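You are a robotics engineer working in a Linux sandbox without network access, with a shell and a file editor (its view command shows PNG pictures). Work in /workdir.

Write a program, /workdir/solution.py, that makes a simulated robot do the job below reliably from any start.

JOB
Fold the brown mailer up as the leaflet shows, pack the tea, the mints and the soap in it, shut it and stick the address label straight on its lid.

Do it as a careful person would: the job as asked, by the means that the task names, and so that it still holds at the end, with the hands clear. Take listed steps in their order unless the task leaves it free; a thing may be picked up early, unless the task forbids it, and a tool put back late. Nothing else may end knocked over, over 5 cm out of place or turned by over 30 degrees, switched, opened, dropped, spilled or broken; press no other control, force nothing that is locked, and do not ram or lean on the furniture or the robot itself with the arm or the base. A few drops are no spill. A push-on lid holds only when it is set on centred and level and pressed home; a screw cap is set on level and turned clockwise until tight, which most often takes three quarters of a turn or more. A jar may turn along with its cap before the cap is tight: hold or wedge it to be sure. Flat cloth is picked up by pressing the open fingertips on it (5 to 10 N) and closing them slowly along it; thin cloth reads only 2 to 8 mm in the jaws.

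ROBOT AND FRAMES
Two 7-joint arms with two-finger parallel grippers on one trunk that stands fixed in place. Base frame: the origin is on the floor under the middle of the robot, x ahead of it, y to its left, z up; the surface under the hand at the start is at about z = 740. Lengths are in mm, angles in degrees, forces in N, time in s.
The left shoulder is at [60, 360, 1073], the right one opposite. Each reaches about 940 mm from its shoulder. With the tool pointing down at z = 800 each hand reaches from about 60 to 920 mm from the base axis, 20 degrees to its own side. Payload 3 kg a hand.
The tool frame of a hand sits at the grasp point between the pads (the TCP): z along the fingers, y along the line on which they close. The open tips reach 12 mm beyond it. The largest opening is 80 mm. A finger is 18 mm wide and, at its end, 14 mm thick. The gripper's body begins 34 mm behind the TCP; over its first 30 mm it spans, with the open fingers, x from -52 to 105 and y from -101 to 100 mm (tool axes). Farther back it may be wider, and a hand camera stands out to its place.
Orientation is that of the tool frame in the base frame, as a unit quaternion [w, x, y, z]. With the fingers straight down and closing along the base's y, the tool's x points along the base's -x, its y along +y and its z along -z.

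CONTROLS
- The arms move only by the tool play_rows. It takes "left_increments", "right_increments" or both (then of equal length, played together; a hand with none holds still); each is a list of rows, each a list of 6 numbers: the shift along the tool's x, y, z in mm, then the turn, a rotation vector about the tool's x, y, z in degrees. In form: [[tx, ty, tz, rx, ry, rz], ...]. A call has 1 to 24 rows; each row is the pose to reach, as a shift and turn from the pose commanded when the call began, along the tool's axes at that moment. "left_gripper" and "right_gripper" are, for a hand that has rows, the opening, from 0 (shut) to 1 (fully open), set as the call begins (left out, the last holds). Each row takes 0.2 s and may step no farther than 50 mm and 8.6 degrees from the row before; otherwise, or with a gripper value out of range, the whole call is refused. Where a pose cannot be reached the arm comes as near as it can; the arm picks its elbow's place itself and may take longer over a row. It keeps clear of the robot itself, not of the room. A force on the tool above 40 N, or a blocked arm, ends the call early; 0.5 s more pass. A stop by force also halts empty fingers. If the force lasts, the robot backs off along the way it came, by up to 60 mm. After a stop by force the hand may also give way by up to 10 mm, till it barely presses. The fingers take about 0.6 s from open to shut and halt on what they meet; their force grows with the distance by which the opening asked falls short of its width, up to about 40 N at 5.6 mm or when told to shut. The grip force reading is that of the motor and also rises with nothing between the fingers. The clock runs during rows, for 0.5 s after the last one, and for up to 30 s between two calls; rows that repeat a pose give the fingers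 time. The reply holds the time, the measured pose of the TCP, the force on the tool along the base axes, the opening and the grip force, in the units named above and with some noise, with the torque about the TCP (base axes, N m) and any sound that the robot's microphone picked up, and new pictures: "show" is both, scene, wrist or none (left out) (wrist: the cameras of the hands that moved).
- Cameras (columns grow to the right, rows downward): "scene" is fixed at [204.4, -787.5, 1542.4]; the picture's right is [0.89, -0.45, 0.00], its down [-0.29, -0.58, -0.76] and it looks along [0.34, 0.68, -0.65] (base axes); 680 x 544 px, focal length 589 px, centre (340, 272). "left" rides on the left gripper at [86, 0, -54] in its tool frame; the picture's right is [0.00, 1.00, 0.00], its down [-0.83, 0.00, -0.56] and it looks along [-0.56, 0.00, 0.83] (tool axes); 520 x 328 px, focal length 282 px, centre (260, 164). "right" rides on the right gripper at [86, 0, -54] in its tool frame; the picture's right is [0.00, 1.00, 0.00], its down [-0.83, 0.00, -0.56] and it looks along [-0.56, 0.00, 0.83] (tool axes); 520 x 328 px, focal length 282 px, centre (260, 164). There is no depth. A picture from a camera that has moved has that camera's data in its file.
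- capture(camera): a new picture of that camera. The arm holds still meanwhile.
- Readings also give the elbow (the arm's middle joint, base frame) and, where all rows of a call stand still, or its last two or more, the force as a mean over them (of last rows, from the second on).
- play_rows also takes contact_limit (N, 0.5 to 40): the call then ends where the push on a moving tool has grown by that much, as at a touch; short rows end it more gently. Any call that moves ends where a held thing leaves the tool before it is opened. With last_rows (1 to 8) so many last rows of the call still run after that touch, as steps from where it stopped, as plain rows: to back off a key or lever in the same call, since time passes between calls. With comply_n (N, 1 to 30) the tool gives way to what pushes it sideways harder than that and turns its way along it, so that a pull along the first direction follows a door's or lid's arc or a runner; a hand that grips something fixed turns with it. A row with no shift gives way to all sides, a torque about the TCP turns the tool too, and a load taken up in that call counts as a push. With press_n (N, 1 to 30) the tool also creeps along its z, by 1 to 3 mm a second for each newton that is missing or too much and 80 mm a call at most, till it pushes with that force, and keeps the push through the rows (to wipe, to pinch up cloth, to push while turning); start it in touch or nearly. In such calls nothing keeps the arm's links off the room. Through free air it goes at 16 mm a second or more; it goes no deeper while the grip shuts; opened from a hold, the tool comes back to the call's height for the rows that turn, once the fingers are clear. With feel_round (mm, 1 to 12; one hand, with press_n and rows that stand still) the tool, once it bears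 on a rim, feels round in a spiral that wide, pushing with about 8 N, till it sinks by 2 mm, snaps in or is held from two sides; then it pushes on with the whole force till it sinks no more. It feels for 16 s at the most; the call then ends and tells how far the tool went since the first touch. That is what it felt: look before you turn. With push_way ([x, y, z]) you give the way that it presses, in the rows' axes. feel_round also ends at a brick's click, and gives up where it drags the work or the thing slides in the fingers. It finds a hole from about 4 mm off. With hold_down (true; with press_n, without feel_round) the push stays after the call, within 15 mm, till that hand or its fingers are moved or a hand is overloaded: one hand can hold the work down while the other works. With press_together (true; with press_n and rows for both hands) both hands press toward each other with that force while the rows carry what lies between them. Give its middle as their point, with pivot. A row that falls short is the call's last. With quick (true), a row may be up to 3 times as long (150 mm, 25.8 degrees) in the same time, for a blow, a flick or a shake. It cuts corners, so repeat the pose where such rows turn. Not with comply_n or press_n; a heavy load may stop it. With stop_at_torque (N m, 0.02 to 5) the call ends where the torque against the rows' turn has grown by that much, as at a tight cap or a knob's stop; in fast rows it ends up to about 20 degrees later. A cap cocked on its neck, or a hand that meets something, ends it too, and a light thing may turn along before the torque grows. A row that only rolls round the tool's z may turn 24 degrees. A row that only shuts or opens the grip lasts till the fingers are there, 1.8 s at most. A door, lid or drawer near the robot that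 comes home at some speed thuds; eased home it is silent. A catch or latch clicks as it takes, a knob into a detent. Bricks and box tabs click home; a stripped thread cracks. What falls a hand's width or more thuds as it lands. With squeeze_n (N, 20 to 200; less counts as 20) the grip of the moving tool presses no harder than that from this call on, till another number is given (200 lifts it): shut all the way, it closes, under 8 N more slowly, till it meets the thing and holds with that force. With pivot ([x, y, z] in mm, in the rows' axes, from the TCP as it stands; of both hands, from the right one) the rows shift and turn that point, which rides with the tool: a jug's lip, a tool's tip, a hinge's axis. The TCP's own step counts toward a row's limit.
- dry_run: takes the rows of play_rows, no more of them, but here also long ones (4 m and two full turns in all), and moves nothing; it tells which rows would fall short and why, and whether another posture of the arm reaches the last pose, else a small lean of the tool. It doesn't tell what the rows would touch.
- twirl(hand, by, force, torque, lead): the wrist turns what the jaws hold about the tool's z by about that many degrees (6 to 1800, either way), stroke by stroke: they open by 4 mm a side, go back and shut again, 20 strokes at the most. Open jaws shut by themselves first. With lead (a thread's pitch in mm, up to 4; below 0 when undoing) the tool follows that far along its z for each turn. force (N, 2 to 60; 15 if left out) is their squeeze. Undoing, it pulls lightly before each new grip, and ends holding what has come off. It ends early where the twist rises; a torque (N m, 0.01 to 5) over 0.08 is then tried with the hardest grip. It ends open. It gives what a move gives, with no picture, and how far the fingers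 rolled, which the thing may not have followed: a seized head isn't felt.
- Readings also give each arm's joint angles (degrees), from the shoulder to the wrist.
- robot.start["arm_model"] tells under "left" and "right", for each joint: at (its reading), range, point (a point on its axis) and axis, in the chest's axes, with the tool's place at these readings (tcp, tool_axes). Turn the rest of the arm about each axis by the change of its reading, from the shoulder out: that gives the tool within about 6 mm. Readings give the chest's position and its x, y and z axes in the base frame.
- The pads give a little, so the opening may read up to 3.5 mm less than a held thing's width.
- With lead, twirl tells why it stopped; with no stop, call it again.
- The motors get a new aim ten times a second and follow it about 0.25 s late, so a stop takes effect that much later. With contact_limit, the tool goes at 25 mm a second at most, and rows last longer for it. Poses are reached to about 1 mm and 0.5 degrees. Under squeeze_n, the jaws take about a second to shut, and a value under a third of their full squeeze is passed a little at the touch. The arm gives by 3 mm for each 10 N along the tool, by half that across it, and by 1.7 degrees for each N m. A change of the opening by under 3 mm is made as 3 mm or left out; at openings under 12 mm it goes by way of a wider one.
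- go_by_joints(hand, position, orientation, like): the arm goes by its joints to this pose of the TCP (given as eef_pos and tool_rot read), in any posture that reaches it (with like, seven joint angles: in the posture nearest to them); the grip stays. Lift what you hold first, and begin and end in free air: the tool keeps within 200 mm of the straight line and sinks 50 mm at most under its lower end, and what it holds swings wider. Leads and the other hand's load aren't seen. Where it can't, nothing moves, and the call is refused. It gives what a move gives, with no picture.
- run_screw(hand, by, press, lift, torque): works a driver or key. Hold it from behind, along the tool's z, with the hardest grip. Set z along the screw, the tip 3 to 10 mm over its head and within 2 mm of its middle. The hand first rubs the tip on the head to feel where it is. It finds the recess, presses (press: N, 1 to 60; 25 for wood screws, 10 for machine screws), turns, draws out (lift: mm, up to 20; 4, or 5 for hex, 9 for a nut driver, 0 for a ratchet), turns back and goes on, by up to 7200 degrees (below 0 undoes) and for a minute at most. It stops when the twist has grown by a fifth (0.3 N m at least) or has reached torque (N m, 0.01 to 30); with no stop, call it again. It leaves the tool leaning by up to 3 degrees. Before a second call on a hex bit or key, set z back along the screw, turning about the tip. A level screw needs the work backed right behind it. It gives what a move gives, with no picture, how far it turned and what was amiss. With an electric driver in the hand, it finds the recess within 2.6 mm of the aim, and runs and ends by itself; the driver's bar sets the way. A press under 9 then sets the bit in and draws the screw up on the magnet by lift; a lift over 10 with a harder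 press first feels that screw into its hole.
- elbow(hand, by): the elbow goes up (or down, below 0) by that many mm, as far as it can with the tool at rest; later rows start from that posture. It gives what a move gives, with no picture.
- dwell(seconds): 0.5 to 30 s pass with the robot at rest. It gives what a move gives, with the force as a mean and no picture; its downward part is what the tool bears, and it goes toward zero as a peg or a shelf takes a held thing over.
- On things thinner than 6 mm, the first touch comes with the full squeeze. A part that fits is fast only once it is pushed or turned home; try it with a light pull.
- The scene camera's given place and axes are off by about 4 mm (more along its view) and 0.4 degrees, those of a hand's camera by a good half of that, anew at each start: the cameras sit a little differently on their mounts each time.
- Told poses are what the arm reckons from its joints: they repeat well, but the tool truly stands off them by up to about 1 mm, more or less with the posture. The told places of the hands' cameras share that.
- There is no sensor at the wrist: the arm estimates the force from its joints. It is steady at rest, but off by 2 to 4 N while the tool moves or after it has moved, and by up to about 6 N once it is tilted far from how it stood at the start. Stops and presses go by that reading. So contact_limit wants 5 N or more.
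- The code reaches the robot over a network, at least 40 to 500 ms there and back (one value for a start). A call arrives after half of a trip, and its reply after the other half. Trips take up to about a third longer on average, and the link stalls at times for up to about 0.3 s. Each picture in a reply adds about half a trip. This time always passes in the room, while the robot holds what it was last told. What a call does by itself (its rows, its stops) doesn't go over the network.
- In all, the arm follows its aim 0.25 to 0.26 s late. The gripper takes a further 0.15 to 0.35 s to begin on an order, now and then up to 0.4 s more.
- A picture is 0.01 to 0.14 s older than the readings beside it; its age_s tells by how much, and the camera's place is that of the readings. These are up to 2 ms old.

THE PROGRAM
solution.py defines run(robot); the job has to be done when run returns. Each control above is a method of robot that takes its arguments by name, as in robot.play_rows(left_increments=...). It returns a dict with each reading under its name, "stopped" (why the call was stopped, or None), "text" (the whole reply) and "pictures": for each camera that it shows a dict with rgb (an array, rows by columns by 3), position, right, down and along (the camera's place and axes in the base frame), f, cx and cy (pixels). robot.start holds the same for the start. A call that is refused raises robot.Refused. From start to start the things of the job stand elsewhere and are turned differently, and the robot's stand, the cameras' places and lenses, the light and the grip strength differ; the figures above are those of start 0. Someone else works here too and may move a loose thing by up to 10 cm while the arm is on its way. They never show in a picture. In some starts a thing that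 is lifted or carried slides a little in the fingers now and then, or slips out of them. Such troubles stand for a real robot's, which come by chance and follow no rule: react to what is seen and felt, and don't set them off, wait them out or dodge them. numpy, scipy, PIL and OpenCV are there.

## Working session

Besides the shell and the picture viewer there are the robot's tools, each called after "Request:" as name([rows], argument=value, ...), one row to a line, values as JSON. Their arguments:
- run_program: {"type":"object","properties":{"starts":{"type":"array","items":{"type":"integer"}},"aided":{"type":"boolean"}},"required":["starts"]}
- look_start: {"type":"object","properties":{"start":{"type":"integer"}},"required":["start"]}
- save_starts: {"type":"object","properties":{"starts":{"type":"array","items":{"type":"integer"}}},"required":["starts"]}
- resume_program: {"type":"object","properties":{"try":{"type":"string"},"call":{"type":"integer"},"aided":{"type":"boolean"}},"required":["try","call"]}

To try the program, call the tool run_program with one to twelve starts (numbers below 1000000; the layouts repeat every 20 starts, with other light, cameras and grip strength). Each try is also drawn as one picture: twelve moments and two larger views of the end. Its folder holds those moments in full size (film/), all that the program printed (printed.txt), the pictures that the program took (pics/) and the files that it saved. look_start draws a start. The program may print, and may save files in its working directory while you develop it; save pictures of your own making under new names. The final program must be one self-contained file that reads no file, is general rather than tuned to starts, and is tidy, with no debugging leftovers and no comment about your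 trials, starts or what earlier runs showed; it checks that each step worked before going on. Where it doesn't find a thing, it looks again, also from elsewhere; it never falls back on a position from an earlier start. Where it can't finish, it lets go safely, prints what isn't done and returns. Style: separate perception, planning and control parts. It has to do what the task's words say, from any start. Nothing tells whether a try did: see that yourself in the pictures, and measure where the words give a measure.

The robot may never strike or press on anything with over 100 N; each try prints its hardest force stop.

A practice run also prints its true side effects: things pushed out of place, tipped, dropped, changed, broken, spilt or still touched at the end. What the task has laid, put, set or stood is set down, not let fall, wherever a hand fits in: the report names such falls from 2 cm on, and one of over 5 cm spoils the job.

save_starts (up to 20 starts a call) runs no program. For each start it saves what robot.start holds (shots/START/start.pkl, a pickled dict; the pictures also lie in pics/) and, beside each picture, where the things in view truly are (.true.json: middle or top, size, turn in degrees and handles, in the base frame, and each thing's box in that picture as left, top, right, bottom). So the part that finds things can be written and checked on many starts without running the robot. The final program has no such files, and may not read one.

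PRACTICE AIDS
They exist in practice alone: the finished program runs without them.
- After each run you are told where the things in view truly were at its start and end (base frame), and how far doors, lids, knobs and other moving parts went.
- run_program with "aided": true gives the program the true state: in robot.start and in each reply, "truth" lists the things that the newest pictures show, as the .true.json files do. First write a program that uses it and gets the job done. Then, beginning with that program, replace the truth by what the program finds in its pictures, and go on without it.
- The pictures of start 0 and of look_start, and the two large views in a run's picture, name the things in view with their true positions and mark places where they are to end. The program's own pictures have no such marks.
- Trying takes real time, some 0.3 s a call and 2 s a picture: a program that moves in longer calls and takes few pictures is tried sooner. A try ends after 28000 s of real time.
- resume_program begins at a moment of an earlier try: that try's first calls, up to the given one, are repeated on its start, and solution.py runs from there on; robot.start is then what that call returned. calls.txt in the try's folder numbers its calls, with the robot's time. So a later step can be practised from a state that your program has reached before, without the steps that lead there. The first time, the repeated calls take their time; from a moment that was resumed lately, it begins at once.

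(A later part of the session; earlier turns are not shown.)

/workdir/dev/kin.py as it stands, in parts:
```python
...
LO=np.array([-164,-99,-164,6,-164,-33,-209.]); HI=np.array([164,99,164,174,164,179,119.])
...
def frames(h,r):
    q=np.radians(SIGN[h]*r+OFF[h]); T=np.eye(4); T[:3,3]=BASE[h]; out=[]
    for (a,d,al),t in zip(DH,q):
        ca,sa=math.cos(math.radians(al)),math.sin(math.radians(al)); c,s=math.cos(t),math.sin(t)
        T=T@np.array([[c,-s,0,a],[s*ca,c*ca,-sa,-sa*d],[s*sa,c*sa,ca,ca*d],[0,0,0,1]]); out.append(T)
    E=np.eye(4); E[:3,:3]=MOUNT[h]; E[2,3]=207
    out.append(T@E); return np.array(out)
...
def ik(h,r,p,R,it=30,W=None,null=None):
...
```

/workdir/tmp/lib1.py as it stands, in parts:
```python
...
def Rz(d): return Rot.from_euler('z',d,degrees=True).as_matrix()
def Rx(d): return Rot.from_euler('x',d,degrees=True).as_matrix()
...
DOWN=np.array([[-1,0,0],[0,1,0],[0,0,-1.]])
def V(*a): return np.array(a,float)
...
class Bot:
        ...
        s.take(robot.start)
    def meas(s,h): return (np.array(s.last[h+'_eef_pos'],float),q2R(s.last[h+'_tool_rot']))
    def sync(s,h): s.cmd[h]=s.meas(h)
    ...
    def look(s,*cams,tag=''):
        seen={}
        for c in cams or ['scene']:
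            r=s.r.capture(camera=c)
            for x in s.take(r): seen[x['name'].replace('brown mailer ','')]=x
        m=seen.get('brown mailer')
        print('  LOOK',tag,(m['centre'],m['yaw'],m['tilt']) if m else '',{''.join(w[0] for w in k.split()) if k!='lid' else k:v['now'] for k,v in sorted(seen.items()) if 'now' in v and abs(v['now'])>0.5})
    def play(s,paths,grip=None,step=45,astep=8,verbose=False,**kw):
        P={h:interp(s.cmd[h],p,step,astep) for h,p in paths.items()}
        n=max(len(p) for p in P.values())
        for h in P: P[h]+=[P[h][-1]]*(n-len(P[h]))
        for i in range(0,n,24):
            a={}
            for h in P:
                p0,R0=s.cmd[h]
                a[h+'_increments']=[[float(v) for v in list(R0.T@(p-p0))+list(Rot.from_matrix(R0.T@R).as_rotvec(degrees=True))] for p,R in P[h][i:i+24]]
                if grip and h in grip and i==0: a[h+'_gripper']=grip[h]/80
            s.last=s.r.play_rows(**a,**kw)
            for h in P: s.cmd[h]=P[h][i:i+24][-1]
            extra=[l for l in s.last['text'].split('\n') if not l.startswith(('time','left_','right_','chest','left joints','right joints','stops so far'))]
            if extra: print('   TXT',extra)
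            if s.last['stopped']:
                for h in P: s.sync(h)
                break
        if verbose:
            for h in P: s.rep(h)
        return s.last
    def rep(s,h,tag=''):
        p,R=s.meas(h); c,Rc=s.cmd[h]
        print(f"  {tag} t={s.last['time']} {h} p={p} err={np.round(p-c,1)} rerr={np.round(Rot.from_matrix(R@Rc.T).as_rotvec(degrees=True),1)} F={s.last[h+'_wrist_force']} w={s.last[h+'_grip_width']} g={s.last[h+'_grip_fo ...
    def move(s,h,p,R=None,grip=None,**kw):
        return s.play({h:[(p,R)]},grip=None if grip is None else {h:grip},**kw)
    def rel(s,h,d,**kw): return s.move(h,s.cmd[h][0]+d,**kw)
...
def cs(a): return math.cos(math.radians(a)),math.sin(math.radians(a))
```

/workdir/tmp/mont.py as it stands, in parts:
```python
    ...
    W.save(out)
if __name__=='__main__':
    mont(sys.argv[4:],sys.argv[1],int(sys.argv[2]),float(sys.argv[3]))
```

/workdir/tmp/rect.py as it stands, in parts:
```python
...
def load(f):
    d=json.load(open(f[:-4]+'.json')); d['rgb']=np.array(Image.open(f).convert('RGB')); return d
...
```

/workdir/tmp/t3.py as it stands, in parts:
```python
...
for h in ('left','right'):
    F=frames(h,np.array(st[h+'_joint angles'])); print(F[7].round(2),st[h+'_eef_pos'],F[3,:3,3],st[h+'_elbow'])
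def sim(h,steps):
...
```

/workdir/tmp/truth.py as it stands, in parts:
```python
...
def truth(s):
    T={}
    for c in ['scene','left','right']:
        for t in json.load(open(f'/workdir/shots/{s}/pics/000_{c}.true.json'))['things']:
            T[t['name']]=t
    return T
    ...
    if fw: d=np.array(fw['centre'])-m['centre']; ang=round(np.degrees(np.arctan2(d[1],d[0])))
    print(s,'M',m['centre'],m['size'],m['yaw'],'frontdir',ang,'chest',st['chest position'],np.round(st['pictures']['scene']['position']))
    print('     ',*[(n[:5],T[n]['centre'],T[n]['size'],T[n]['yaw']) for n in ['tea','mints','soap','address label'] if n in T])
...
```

View /workdir/tmp/b.png

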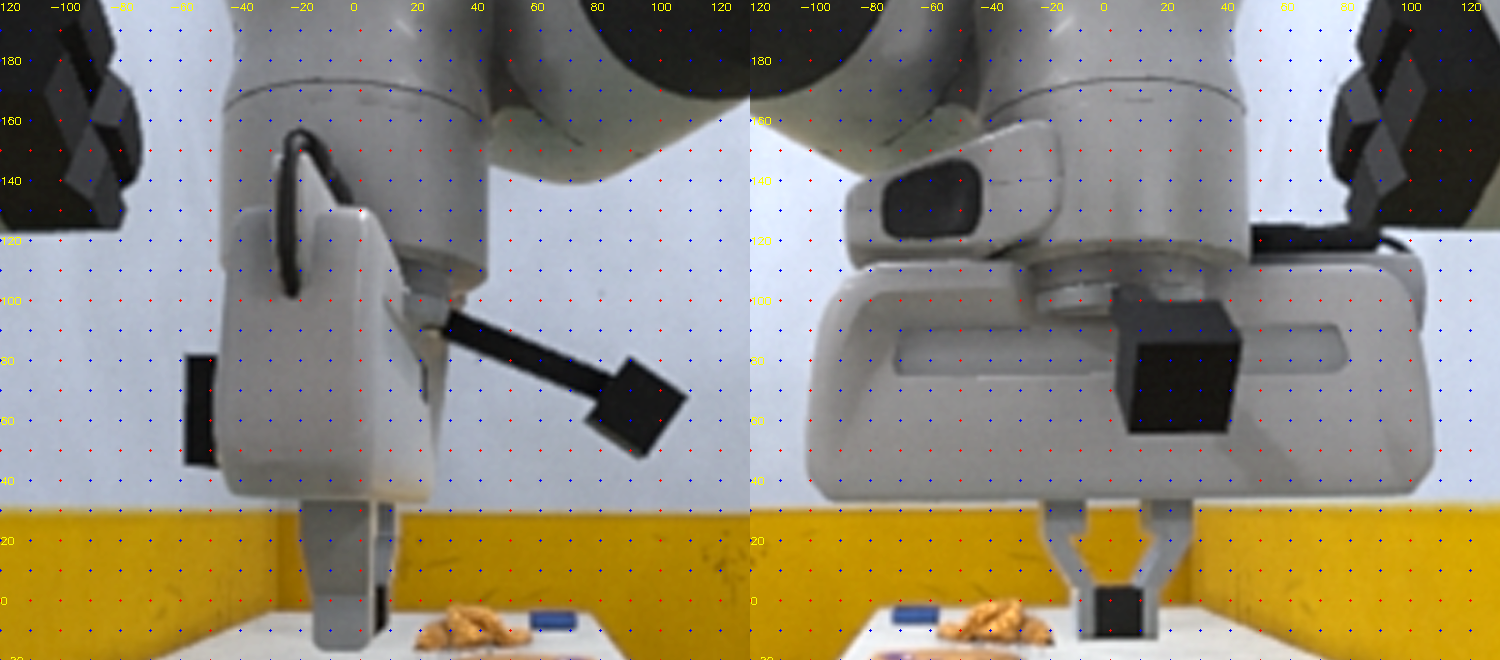

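```bash
cd /workdir
cat > dev/geo.py <<'E'
import numpy as np, math, cv2
from scipy.spatial import ConvexHull
from scipy.spatial.transform import Rotation as Rot
from kin import *
def _R(ax,d): return Rot.from_rotvec(np.array(ax,float)*d,degrees=True).as_matrix()
def boxv(x,y,z): return np.array([[a,b,c] for a in x for b in y for c in z],float)
class Convex:
    def __init__(s,name,v,sp=6):
        s.name=name; s.v=np.array(v,float); H=ConvexHull(s.v); s.eq=np.unique(H.equations.round(5),axis=0); s.tri=H.simplices; s.n=H.equations[:,:3]
        pts=[]
        for t in s.tri:
            a,b,c=s.v[t]; n=max(1,int(np.ceil(max(np.linalg.norm(b-a),np.linalg.norm(c-a),np.linalg.norm(c-b))/sp)))
            pts+=[a+(b-a)*i/n+(c-a)*j/n for i in range(n+1) for j in range(n+1-i)]
        pts=np.array(pts); _,i=np.unique((pts/(sp*0.6)).round(),axis=0,return_index=True); s.pts=np.vstack([s.v,pts[i]])
    def sdf(s,P): return (P@s.eq[:,:3].T+s.eq[:,3]).max(1)
cyl=lambda r,z0,z1,n=12:[[r*math.cos(2*math.pi*i/n),r*math.sin(2*math.pi*i/n),z] for i in range(n) for z in(z0,z1)]
BODY=[Convex('body',np.vstack([boxv((-17,17),(-92,92),(-34,)),boxv((-21,21),(-102,102),(-44,)),boxv((-24,24),(-100,100),(-100,)),boxv((-32,32),(-30,30),(-100,))]),8),
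      Convex('lamp',boxv((-52,-20),(-18,18),(-44,-82))),
      Convex('cam',boxv((-12,12),(-13,13),(-12,12))@_R((0,1,0),-34).T+(90,0,-63)),
      Convex('bracket',np.vstack([boxv((25,),(-5,5),(-98,-88)),boxv((82,),(-5,5),(-77,-67))])),
      Convex('link7',cyl(46,-100,-165),12),
      Convex('cable',boxv((-8,8),(-104,104),(-100,-122)),10)]
def _fing(sg): return [Convex('tip',boxv((-8.8,8.8),(0,sg*14.2),(-5,12.2)),2.5),
     Convex('shank',np.vstack([boxv((-8.8,8.8),(sg*8,sg*14.5),(-5,)),boxv((-10.5,10.5),(sg*12,sg*26),(-22,-34))]),4)]
FING={1:_fing(1),-1:_fing(-1)}
def hand(p,R,w):
    out=[(c,np.array(p,float),R) for c in BODY]
    for sg in(1,-1): out+=[(c,p+R@[0,sg*w/2,0],R) for c in FING[sg]]
    return out
def capsules(h,r):
    F=frames(h,r); P=lambda i,*v:(F[i-1]@[*v,1])[:3]
    return [('l1',P(1,0,0,-333),P(1,0,0,-50),62),('l2',P(2,0,0,-60),P(2,0,0,60),62),('l3',P(3,0,0,-220),P(3,0,0,-70),62),('l4',P(4,0,0,-60),P(4,0,0,60),62),
      ('l5a',P(5,0,0,-310),P(5,0,0,-210),60),('l5b',P(5,0,80,-200),P(5,0,85,-40),30),('l5c',P(5,0,75,0),P(5,0,76,0),52),('l6',P(6,0,0,-70),P(6,0,0,10),52),('l7',P(7,0,0,-45),P(7,0,0,60),46),('l7b',P(7,35,35,82),P(7,45,45,82),26)]
def segd(a,b,c,d):
    t=np.linspace(0,1,12)[:,None]; return ptseg(a+(b-a)*t,c,d).min()
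def ptseg(P,c,d):
    u=d-c; t=np.clip((P-c)@u/max(u@u,1e-9),0,1); return np.linalg.norm(P-c-t[:,None]*u,axis=1)
def world(part): c,p,R=part; return c.pts@R.T+p
def gap(A,B):
    best=(1e9,'','')
    for a in A:
        Pa=None
        for b in B:
            ca=a[0].v.mean(0); cb=b[0].v.mean(0)
            lb=np.linalg.norm(a[2]@ca+a[1]-b[2]@cb-b[1])-np.linalg.norm(a[0].v-ca,axis=1).max()-np.linalg.norm(b[0].v-cb,axis=1).max()
            if lb>best[0]: continue
            if Pa is None: Pa=world(a)
            d=min(b[0].sdf((Pa-b[1])@b[2]).min(),a[0].sdf((world(b)-a[1])@a[2]).min())
            if d<best[0]: best=(d,a[0].name,b[0].name)
    return (round(float(best[0]),1),)+best[1:]
def armgap(rl,rr,wl=80,wr=80):
    CL,CR=capsules('left',rl),capsules('right',rr); FL,FR=frames('left',rl)[7],frames('right',rr)[7]
    HL,HR=hand(FL[:3,3],FL[:3,:3],wl),hand(FR[:3,3],FR[:3,:3],wr)
    o=[gap(HL,HR)]
    o+=[(segd(a[1],a[2],b[1],b[2])-a[3]-b[3],a[0],b[0]) for a in CL[2:] for b in CR[2:]]
    for H,C,f in((HL,CR,1),(HR,CL,-1)):
        for x in H:
            P=world(x)
            o+=[(ptseg(P,c[1],c[2]).min()-c[3],)+(x[0].name,c[0])[::f] for c in C[4:]]
    m=min(o); return (round(float(m[0]),1),)+m[1:]
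def lowest(H,skip=('tip',)): return min((round(float((c.v@R.T+p)[:,2].min()-740),1),c.name) for c,p,R in H if c.name not in skip)
# ---- blank
def prism(name,poly): return Convex(name,[[x,y,z] for x,y in poly for z in(-1.5,1.5)],4)
def rectp(x0,x1,y0,y1): return [(x0,y0),(x1,y0),(x1,y1),(x0,y1)]
PAN={'base':(None,None,None,rectp(-103,103,-61.5,61.5)),
 'fw':('base',(0,-61.5),(-1,0),rectp(-101,101,-126.7,-61.5)),'bw':('base',(0,61.5),(1,0),rectp(-101,101,61.5,126.6)),
 'lid':('bw',(0,126.6),(1,0),rectp(-93,93,126.6,246)),'tf':('lid',(0,246.1),(1,0),[(-87.3,246),(87.3,246),(87.3,285),(82,298),(68,304),(-68,304),(-82,298),(-87.3,285)])}
for k,sg in(('r',1),('l',-1)):
    m=lambda P,sy=1:[(sg*x,sy*y) for x,y in P]; ax=(0,-sg)
    ear=[(101,65),(154,65),(157.5,68.5),(157.5,109),(133,123),(101,125)]
    PAN[k+'fe']=('fw',(sg*99.9,0),ax,m(ear,-1)); PAN[k+'be']=('bw',(sg*99.9,0),ax,m(ear))
    PAN[k+'ow']=('base',(sg*103.2,0),ax,m(rectp(103.2,168.3,-63,63))); PAN[k+'wt']=(k+'ow',(sg*168.3,0),ax,m(rectp(168.3,175,-59.3,59.3)))
    PAN[k+'iw']=(k+'wt',(sg*175,0),ax,m([(175,-59),(238.3,-56.3),(238.3,56.3),(175,59)]))
    PAN[k+'lw']=('lid',(sg*92,0),ax,m([(93,129.5),(100,129.5),(112,135),(125,146),(137,161),(148,179),(148,220),(93,239)]))
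PC={k:prism(k,v[3]) for k,v in PAN.items()}
def blank(c,yaw,ang,skip=()):
    T={'base':(np.array([c[0],c[1],741.5]),_R((0,0,1),yaw))}
    for k,(par,piv,ax,_) in PAN.items():
        if par is None: continue
        p,R=T[par]; Q=_R((*ax,0),ang.get(k,0)); v=np.array([*piv,0.]); T[k]=(p+R@(v-Q@v),R@Q)
    return [(PC[k],*T[k]) for k in PAN if k not in skip]
def render(groups,caps=(),views=((200,25),),centre=(450,0,790),scale=1.5,size=(640,480)):
    ims=[]
    for az,el in views:
        d=-np.array([math.cos(math.radians(el))*math.cos(math.radians(az)),math.cos(math.radians(el))*math.sin(math.radians(az)),math.sin(math.radians(el))])
        rt=np.array([-math.sin(math.radians(az)),math.cos(math.radians(az)),0]); dn=np.cross(d,rt); M=np.array([rt,dn,d])
        im=np.full((size[1],size[0],3),235,np.uint8); zb=np.full(size[::-1],1e9)
        def tri(v,col):
            q=(v-centre)@M.T; u=q[:,:2]*scale+np.array(size)/2
            x0,y0=np.maximum(np.floor(u.min(0)).astype(int),0); x1,y1=np.minimum(np.ceil(u.max(0)).astype(int)+1,size)
            if x0>=x1 or y0>=y1: return
            A=np.column_stack([u,np.ones(3)])
            if abs(np.linalg.det(A))<1e-6: return
            X,Y=np.meshgrid(np.arange(x0,x1),np.arange(y0,y1)); B=np.stack([X,Y,X*0+1],-1)@np.linalg.inv(A)
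            z=B@q[:,2]; m=(B.min(-1)>=-1e-6)&(z<zb[y0:y1,x0:x1]); zb[y0:y1,x0:x1][m]=z[m]; im[y0:y1,x0:x1][m]=col
        L=-d+0.5*rt-0.8*dn; L/=np.linalg.norm(L)
        for parts,col in groups:
            for c,p,R in parts:
                for t,n in zip(c.tri,c.n):
                    if (R@n)@d<0: tri(c.v[t]@R.T+p,np.array(col)*(0.6+0.4*((R@n)@L)))
        for (nm,a,b,r),col in caps:
            sp=np.array([[math.cos(e)*math.cos(t),math.cos(e)*math.sin(t),math.sin(e)] for e in np.linspace(-1.3,1.3,5) for t in np.linspace(0,6.28,9)[:-1]])*r
            v=np.vstack([a+sp,b+sp]); H=ConvexHull(v)
            for t,n in zip(H.simplices,H.equations[:,:3]):
                if n@d<0: tri(v[t],np.array(col)*(0.6+0.4*(n@L)))
        e=(np.abs(np.diff(zb,axis=0,prepend=zb[:1]))>6)|(np.abs(np.diff(zb,axis=1,prepend=zb[:,:1]))>6); im[e]=im[e]//3
        ims.append(im)
    return np.hstack(ims)
E
cat > dev/fake.py <<'E'
"""Kinematic stand-in for the robot: checks reach and clearances of a program offline."""
import sys,pickle; sys.path+=['/workdir/dev','/workdir/tmp']
from geo import *
def R2q(R): x,y,z,w=Rot.from_matrix(R).as_quat(); return [w,x,y,z]
class Fake:
    Refused=Exception
    def __init__(s,start=None,joints=None,quiet=False):
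        st=pickle.load(open(f'/workdir/shots/{start}/start.pkl','rb'))
        s.j={h:np.array(joints[h] if joints else st[h+'_joint angles']) for h in('left','right')}; s.w={'left':80,'right':80}; s.n=0; s.hist=[]; s.quiet=quiet
        s.start=s.reply()
        from truth import truth
        s.start['truth']=list(truth(start).values())
    def reply(s):
        r={'stopped':None,'text':'','time':0,'pictures':{}}
        for h in s.j:
            F=frames(h,s.j[h])[7]; r.update({h+'_eef_pos':F[:3,3].round(1).tolist(),h+'_tool_rot':R2q(F[:3,:3]),h+'_wrist_force':[0,0,0],h+'_torque':[0,0,0],h+'_grip_width':s.w[h],h+'_grip_force':0,h+'_joint angles':s.j[h].round(1).tolist()})
        return r
    def capture(s,camera): s.n+=1; return {'truth':[],'pictures':{}}
    def dwell(s,seconds): s.n+=1; return s.reply()
    def play_rows(s,**a):
        s.n+=1; H=[h for h in s.j if h+'_increments' in a]; F0={h:frames(h,s.j[h])[7] for h in H}; worst=(1e9,); low=(1e9,); short=0
        for h in H:
            if h+'_gripper' in a: s.w[h]=a[h+'_gripper']*80
        N=len(a[H[0]+'_increments'])
        for i in range(N):
            for h in H:
                row=np.array(a[h+'_increments'][i]); p=F0[h][:3,3]+F0[h][:3,:3]@row[:3]; R=F0[h][:3,:3]@Rot.from_rotvec(row[3:],degrees=True).as_matrix()
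                s.j[h],ep,ea=ik(h,s.j[h],p,R); short=max(short,ep,ea); low=min(low,lowest(hand(p,R,s.w[h]))+(h,))
            if i%3==2 or i==N-1: worst=min(worst,armgap(s.j['left'],s.j['right'],s.w['left'],s.w['right']))
        s.hist.append(({h:s.j[h].copy() for h in s.j},dict(s.w)))
        marg={h:np.minimum(s.j[h]-LO,HI-s.j[h]) for h in H}
        if worst[0]<25 or low[0]<4 or short>0.5 or min(m.min() for m in marg.values())<4:
            print(f'[call {s.n}] gap',worst,'low',low,'short',round(short,1),{h:s.j[h].round().tolist() for h in H},file=sys.stderr)
        return s.reply()
    def show(s,k,c,yaw,ang,out='/workdir/tmp/a.png',**kw):
        j,w=s.hist[k]; G=[(blank(c,yaw,ang),(200,150,90))]; C=[]
        for h,col in(('left',(120,160,255)),('right',(255,130,130))):
            F=frames(h,j[h])[7]; G.append((hand(F[:3,3],F[:3,:3],w[h]),col)); C+=[(x,col) for x in capsules(h,j[h])[4:]]
        cv2.imwrite(out,render(G,C,centre=(c[0],c[1],830),**kw)[...,::-1])
if __name__=='__main__':
    import importlib.util,io,contextlib
    sp=importlib.util.spec_from_file_location('sol','/workdir/solution.py'); m=importlib.util.module_from_spec(sp); sp.loader.exec_module(m)
    f=Fake(int(sys.argv[1]))
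    with contextlib.redirect_stdout(io.StringIO()): m.run(f)
    print('calls',f.n)
    if len(sys.argv)>2: exec(sys.argv[2])
E
python3 - <<'E'
import re
s=open('/workdir/tmp/lib1.py').read()
s=s.replace("""            if s.last['stopped']:
""","""            if 'out of reach' in s.last['text'] or (s.last['stopped'] and 'contact_limit' not in kw):
                for h in P: s.rep(h)
                raise RuntimeError('short')
            if s.last['stopped']:
""")
open('/workdir/tmp/lib1.py','w').write(s)
E
cat tmp/lib1.py > solution.py; cat >> solution.py <<'E'
def run(robot):
    b=Bot(robot)
    # start 13: mailer (463,-119) yaw -90 ; left crease y=-15.8, left edge y=119.3
    RR=Rx(25)@Rz(-90)@DOWN
    RL=Rz(-90)@DOWN
    b.play({'left':[([463,200,900],RL)],'right':[([463,-100,900],RR)]},grip={'left':0,'right':80})
    b.move('right',[463,-45,775]); b.move('right',[463,-45,760])
    b.move('right',[463,-45,751],step=1,verbose=True)
    b.move('left',[463,135,770]); b.move('left',[463,135,756])
    b.move('left',[463,131,752.3],step=1,verbose=True)
    hy=-15.8
    def at(a,pre=2.5):
        c,s=cs(a); return V(463,hy+(135.1-pre)*c+8.8,752.3+(135.1-pre)*s)
    b.move('left',at(0),step=1,verbose=True)
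    a0=0
    for a in (3,8,15,25,40):
        b.play({'left':[(at(x),RL) for x in np.linspace(a0,a,5)]},step=4,verbose=True); a0=a
        b.look()
E
python3 dev/fake.py 13 "f.show(-1,(463,-119),-90,{'low':40},views=((180,15),(230,30)))"
```

```text
calls 18[call 7] gap (22.5, 'l7b', 'cam') low (17.3, 'shank', 'left') short 0.0 {'left': [20.0, 27.0, 7.0, 141.0, -15.0, 12.0, -49.0]}
[call 8] gap (17.7, 'l7b', 'cam') low (17.3, 'shank', 'left') short 0.0 {'left': [20.0, 27.0, 7.0, 141.0, -15.0, 13.0, -49.0]}
[call 9] gap (19.5, 'l7b', 'cam') low (17.3, 'shank', 'left') short 0.0 {'left': [20.0, 26.0, 8.0, 141.0, -15.0, 14.0, -49.0]}
[call 11] gap (24.7, 'l7b', 'cam') low (24.2, 'shank', 'left') short 0.0 {'left': [19.0, 24.0, 9.0, 141.0, -14.0, 15.0, -49.0]}
[call 15] gap (21.7, 'l7b', 'l5c') low (51.6, 'shank', 'left') short 0.0 {'left': [18.0, 18.0, 12.0, 142.0, -11.0, 20.0, -51.0]}
[call 17] gap (-6.7, 'l7b', 'l5c') low (73.3, 'shank', 'left') short 0.0 {'left': [18.0, 15.0, 14.0, 141.0, -8.0, 25.0, -51.0]}
```

View /workdir/tmp/a.png

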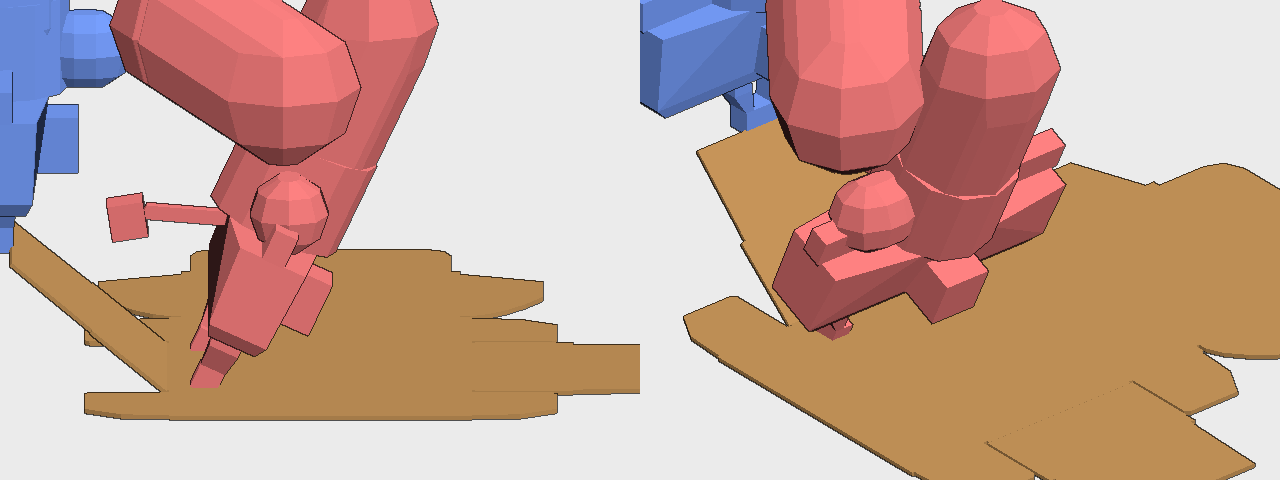

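```bash
cd /workdir && python3 - <<'E'
s=open('dev/geo.py').read()
s=s.replace("F=frames(h,r); P=lambda i,*v:(F[i-1]@[*v,1])[:3]","F=frames('right',r); mir=np.array([1,1 if h=='right' else -1,1]); P=lambda i,*v:(F[i-1]@[*v,1])[:3]*mir")
open('dev/geo.py','w').write(s)
s=open('solution.py').read()
s=s.replace("RR=Rx(25)","RR=Rx(35)").replace("[463,-45,751]","[463,-45,752]").replace("(3,8,15,25,40)","(3,8,15,25,35)")
open('solution.py','w').write(s)
E
python3 dev/fake.py 13
```

```text
calls 18
```

Request:
run_program(starts=[13], aided=true)

```text
start 13: the program ran to its end; ended at 25 s after 18 calls; force stops 0; side effects: wo box is still touched; picture: runs/013_start13/film.png
truly, at the start (base frame, mm): brown mailer middle [463.0, -119.0, 741.0], turned -90.0 degrees; tea middle [382.0, 261.0, 750.0], turned 133.0 degrees; brown mailer inside top [467.0, -119.0, 743.0], turned -90.0 degrees; mints middle [550.0, 344.0, 749.0], turned 37.0 degrees; soap middle [492.0, 215.0, 750.0], turned -41.0 degrees; address label middle [533.0, -353.0, 815.0], turned -101.0 degrees; label feeder middle [573.0, -361.0, 777.0], turned -101.0 degrees; brown mailer right lid wing middle [650.0, -235.0, 741.0], turned to 0.0 degrees (shut 90.0, open 0.0); brown mailer right back ear middle [556.0, -246.0, 741.0], turned to 0.0 degrees (shut 90.0, open 0.0); brown mailer lid middle [650.0, -119.0, 741.0], turned to -0.0 degrees (shut 90.0, open 0.0); brown mailer back wall middle [557.0, -119.0, 741.0], turned to -0.0 degrees (shut 90.0, open 0.0); brown mailer right outer wall middle [463.0, -255.0, 741.0], turned to 0.0 degrees (shut 90.0, open 0.0); brown mailer tuck flap middle [738.0, -119.0, 741.0], turned to -0.0 degrees (shut 90.0, open 0.0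); brown mailer left inner wall middle [463.0, 88.0, 741.0], turned to 0.0 degrees (shut 90.0, open 0.0); leaflet middle [872.0, -90.0, 873.0], turned -92.0 degrees; brown mailer right front ear middle [370.0, -246.0, 741.0], turned to -0.0 degrees (shut 90.0, open 0.0)
truly, at the end (base frame, mm): brown mailer middle [463.0, -119.0, 741.0], turned -90.0 degrees; mints middle [550.0, 344.0, 749.0], turned 37.0 degrees; address label middle [533.0, -353.0, 815.0], turned -101.0 degrees; brown mailer left outer wall middle [463.0, 17.0, 742.0], turned to 0.5 degrees (shut 90.0, open 0.0); brown mailer left inner wall middle [463.0, 88.0, 743.0], turned to 0.6 degrees (shut 90.0, open 0.0); brown mailer left wall top middle [463.0, 53.0, 742.0], turned to 0.9 degrees (shut 90.0, open 0.0); brown mailer left front ear middle [370.0, 8.0, 742.0], turned to 0.0 degrees (shut 90.0, open 0.0); brown mailer left back ear middle [556.0, 8.0, 742.0], turned to 0.0 degrees (shut 90.0, open 0.0); brown mailer front wall middle [369.0, -119.0, 742.0], turned to 0.0 degrees (shut 90.0, open 0.0); brown mailer back wall middle [557.0, -119.0, 742.0], turned to 0.0 degrees (shut 90.0, open 0.0); brown mailer left lid wing middle [650.0, -3.0, 742.0], turned to 0.0 degrees (shut 90.0, open 0.0); brown mailer lid middle [650.0, -119.0, 742.0], turned to -0.0 degrees (shut 90.0, open 0.0); brown mailer right outer wall middle [463.0, -255.0, 742.0], turned to 0.0 degrees (shut 90.0, open 0.0); brown mailer right back ear middle [556.0, -246.0, 742.0], turned to 0.0 degrees (shut 90.0, open 0.0); brown mailer right wall top middle [463.0, -291.0, 742.0], turned to -0.0 degrees (shut 90.0, open 0.0); brown mailer right lid wing middle [651.0, -235.0, 742.0], turned to -0.0 degrees (shut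 90.0, open 0.0)
truly, parts that move: brown mailer right lid wing turns from 90 (shut) to 0 (open) degrees: 0 at the start, 0 to 0 on the way, -0 at the end; brown mailer right back ear turns from 90 (shut) to 0 (open) degrees: 0 at the start, 0 to 0 on the way, 0 at the end; brown mailer lid turns from 90 (shut) to 0 (open) degrees: -0 at the start, -0 to -0 on the way, -0 at the end; brown mailer back wall turns from 90 (shut) to 0 (open) degrees: -0 at the start, -0 to -0 on the way, 0 at the end; brown mailer right outer wall turns from 90 (shut) to 0 (open) degrees: 0 at the start, 0 to 0 on the way, 0 at the end; brown mailer tuck flap turns from 90 (shut) to 0 (open) degrees: -0 at the start, -0 to -0 on the way, -0 at the end; brown mailer left inner wall turns from 90 (shut) to 0 (open) degrees: 0 at the start, 0 to 0.6 on the way, 0.6 at the end; brown mailer right front ear turns from 90 (shut) to 0 (open) degrees: -0 at the start, -0 to -0 on the way, -0 at the end
   t=7.4 right p=[463.1 -44.8 758. ] err=[0.1 0.2 6. ] rerr=[-0.  -0.1  0.1] F=[-3.2, -2.1, 18.4] w=79.9 g=0.1
   t=11.5 left p=[462.4 131.3 752.5] err=[-0.6  0.3  0.2] rerr=[ 0.3 -0.2  0.2] F=[-0.5, 0.7, 0.1] w=0.0 g=31.1
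   t=13.3 left p=[462.9 127.9 752.6] err=[-0.1  2.3  0.3] rerr=[0.3 0.  0.3] F=[0.9, 6.4, -0.4] w=0.0 g=31.3
   t=14.9 left p=[462.8 127.5 759.7] err=[-0.2  2.1  0.5] rerr=[ 0.5 -0.2  0.2] F=[1.0, 7.1, -1.4] w=0.0 g=31.5
  LOOK  ([463.0, -119.0, 741.0], -90.0, 0) {'low': 2.3, 'lwt': 0.8}
   t=16.7 left p=[463.  124.1 771. ] err=[ 0.  -0.2  0.2] rerr=[ 0.3 -0.2  0.2] F=[-0.8, 1.0, -0.1] w=0.0 g=31.8
  LOOK  ([463.0, -119.0, 741.0], -90.0, 0) {'liw': 0.6, 'lwt': 0.9}
   t=19.3 left p=[462.6 121.3 787.4] err=[-0.4  0.2  0.8] rerr=[ 0.3 -0.2  0.2] F=[-1.2, 1.8, 0.5] w=0.0 g=31.5
  LOOK  ([463.0, -119.0, 741.0], -90.0, 0) {'liw': 0.6, 'lwt': 0.9}
   t=21.9 left p=[462.3 113.5 809. ] err=[-0.7  0.3  0.7] rerr=[ 0.3 -0.2  0.2] F=[-1.6, 0.3, -1.1] w=0.0 g=31.8
  LOOK  ([463.0, -119.0, 741.0], -90.0, 0) {'liw': 0.6, 'lwt': 0.9}
   t=24.5 left p=[463.4 101.6 828.5] err=[ 0.4 -0.   0.1] rerr=[ 0.3 -0.2  0.2] F=[-1.3, 3.3, -1.1] w=0.0 g=31.3
  LOOK  ([463.0, -119.0, 741.0], -90.0, 0) {'liw': 0.6, 'lwt': 0.9}
```

```bash
cd /workdir && cat tmp/lib1.py > solution.py; cat >> solution.py <<'E'
def run(robot):
    b=Bot(robot)
    RL=Rz(-90)@DOWN
    hy=-15.8
    def at(a,pre=2.5):
        c,s=cs(a); return V(463,hy+(135.1-pre)*c+8.8,752.3+(135.1-pre)*s)
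    b.move('left',[463,135,800],RL)
    for top in (10,20,35):
        b.move('left',[463,135,756])
        b.move('left',[463,131,752.3],step=1)
        b.move('left',at(0),step=1,verbose=True)
        b.play({'left':[(at(x),RL) for x in np.linspace(0,top,8)]},step=20,verbose=True)
        b.look(tag='held')
        b.rel('left',V(0,10,0))
        b.move('left',[463,135,b.cmd['left'][0][2]])
        b.look(tag='free')
E
```

```text
(no output)
```

Request:
resume_program(try="013_start13", call=13, aided=true)

```text
start 13: the program ran to its end; ended at 47 s after 25 calls; force stops 0; side effects: wo box is still touched; picture: runs/014_start13/film.png
truly, at the start (base frame, mm): brown mailer middle [463.0, -119.0, 741.0], turned -90.0 degrees; tea middle [382.0, 261.0, 750.0], turned 133.0 degrees; brown mailer inside top [467.0, -119.0, 743.0], turned -90.0 degrees; mints middle [550.0, 344.0, 749.0], turned 37.0 degrees; soap middle [492.0, 215.0, 750.0], turned -41.0 degrees; address label middle [533.0, -353.0, 815.0], turned -101.0 degrees; label feeder middle [573.0, -361.0, 777.0], turned -101.0 degrees; brown mailer right lid wing middle [650.0, -235.0, 741.0], turned to 0.0 degrees (shut 90.0, open 0.0); brown mailer right back ear middle [556.0, -246.0, 741.0], turned to 0.0 degrees (shut 90.0, open 0.0); brown mailer lid middle [650.0, -119.0, 741.0], turned to -0.0 degrees (shut 90.0, open 0.0); brown mailer back wall middle [557.0, -119.0, 741.0], turned to -0.0 degrees (shut 90.0, open 0.0); brown mailer right outer wall middle [463.0, -255.0, 741.0], turned to 0.0 degrees (shut 90.0, open 0.0); brown mailer tuck flap middle [738.0, -119.0, 741.0], turned to -0.0 degrees (shut 90.0, open 0.0); brown mailer left inner wall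 middle [463.0, 88.0, 741.0], turned to 0.0 degrees (shut 90.0, open 0.0); leaflet middle [872.0, -90.0, 873.0], turned -92.0 degrees; brown mailer right front ear middle [370.0, -246.0, 741.0], turned to -0.0 degrees (shut 90.0, open 0.0)
truly, at the end (base frame, mm): brown mailer middle [463.0, -119.0, 741.0], turned -90.0 degrees; mints middle [550.0, 344.0, 749.0], turned 37.0 degrees; address label middle [533.0, -353.0, 815.0], turned -101.0 degrees; brown mailer left outer wall middle [463.0, 17.0, 744.0], turned to 4.8 degrees (shut 90.0, open 0.0); brown mailer left inner wall middle [463.0, 88.0, 749.0], turned to -0.5 degrees (shut 90.0, open 0.0); brown mailer left wall top middle [463.0, 52.0, 747.0], turned to -0.9 degrees (shut 90.0, open 0.0); brown mailer left front ear middle [371.0, 8.0, 742.0], turned to 0.0 degrees (shut 90.0, open 0.0); brown mailer left back ear middle [556.0, 8.0, 742.0], turned to 0.0 degrees (shut 90.0, open 0.0); brown mailer front wall middle [370.0, -119.0, 742.0], turned to 0.0 degrees (shut 90.0, open 0.0); brown mailer back wall middle [558.0, -119.0, 742.0], turned to 0.0 degrees (shut 90.0, open 0.0); brown mailer left lid wing middle [651.0, -3.0, 742.0], turned to 0.0 degrees (shut 90.0, open 0.0); brown mailer lid middle [650.0, -119.0, 742.0], turned to -0.0 degrees (shut 90.0, open 0.0); brown mailer right outer wall middle [464.0, -255.0, 742.0], turned to 0.0 degrees (shut 90.0, open 0.0); brown mailer right back ear middle [556.0, -247.0, 742.0], turned to 0.0 degrees (shut 90.0, open 0.0); brown mailer right wall top middle [464.0, -291.0, 742.0], turned to -0.0 degrees (shut 90.0, open 0.0); brown mailer right lid wing middle [651.0, -235.0, 742.0], turned to 0.0 degrees (shut 90.0, open 0.0)
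truly, parts that move: brown mailer right lid wing turns from 90 (shut) to 0 (open) degrees: 0 at the start, 0 to 0 on the way, 0 at the end; brown mailer right back ear turns from 90 (shut) to 0 (open) degrees: 0 at the start, 0 to 0 on the way, 0 at the end; brown mailer lid turns from 90 (shut) to 0 (open) degrees: -0 at the start, -0 to -0 on the way, -0 at the end; brown mailer back wall turns from 90 (shut) to 0 (open) degrees: -0 at the start, -0 to -0 on the way, 0 at the end; brown mailer right outer wall turns from 90 (shut) to 0 (open) degrees: 0 at the start, 0 to 0 on the way, 0 at the end; brown mailer tuck flap turns from 90 (shut) to 0 (open) degrees: -0 at the start, -0 to -0 on the way, -0 at the end; brown mailer left inner wall turns from 90 (shut) to 0 (open) degrees: 0 at the start, -0.5 to 10.2 on the way, -0.5 at the end; brown mailer right front ear turns from 90 (shut) to 0 (open) degrees: -0 at the start, -0 to -0 on the way, -0 at the end
   t=24.7 left p=[463.1 127.8 752.6] err=[0.1 2.2 0.3] rerr=[0.1 0.2 0.2] F=[-2.2, 9.2, 4.7] w=0.0 g=31.7
   t=27.0 left p=[463.2 124.7 775. ] err=[ 0.2  1.1 -0.3] rerr=[-0.   0.2  0.2] F=[1.3, 4.3, 0.8] w=0.0 g=32.1
  LOOK held ([463.0, -119.0, 741.0], -90.0, 0) {'liw': 7.0, 'low': 3.7, 'lwt': 7.3}
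  LOOK free ([463.0, -119.0, 741.0], -90.0, 0) {'liw': 0.6}
   t=33.6 left p=[463.1 127.7 752.4] err=[0.1 2.1 0.1] rerr=[0.1 0.2 0.2] F=[-1.0, 9.6, 4.8] w=0.0 g=31.4
   t=35.8 left p=[463.4 117.  797. ] err=[ 0.4 -0.6 -0.7] rerr=[-0.1  0.2  0.2] F=[-1.3, 1.5, -0.4] w=0.0 g=31.6
  LOOK held ([463.0, -119.0, 741.0], -90.0, 0) {'liw': 0.7, 'lwt': 0.8}
  LOOK free ([463.0, -119.0, 741.0], -90.0, 0) {'liw': 0.7, 'lwt': 0.8}
   t=42.4 left p=[463.6 127.5 752.4] err=[0.6 1.9 0.1] rerr=[-0.   0.2  0.3] F=[0.2, 6.9, 4.6] w=0.0 g=31.8
   t=44.6 left p=[463.8 101.7 828.1] err=[ 0.8  0.1 -0.3] rerr=[-0.1  0.2  0.1] F=[-1.6, 2.7, 0.2] w=0.0 g=31.9
  LOOK held ([463.0, -119.0, 741.0], -90.0, 0) {'liw': 10.2, 'low': 25.0, 'lwt': 11.1}
  LOOK free ([463.0, -119.0, 741.0], -90.0, 0) {'low': 4.8, 'lwt': -0.9}
```

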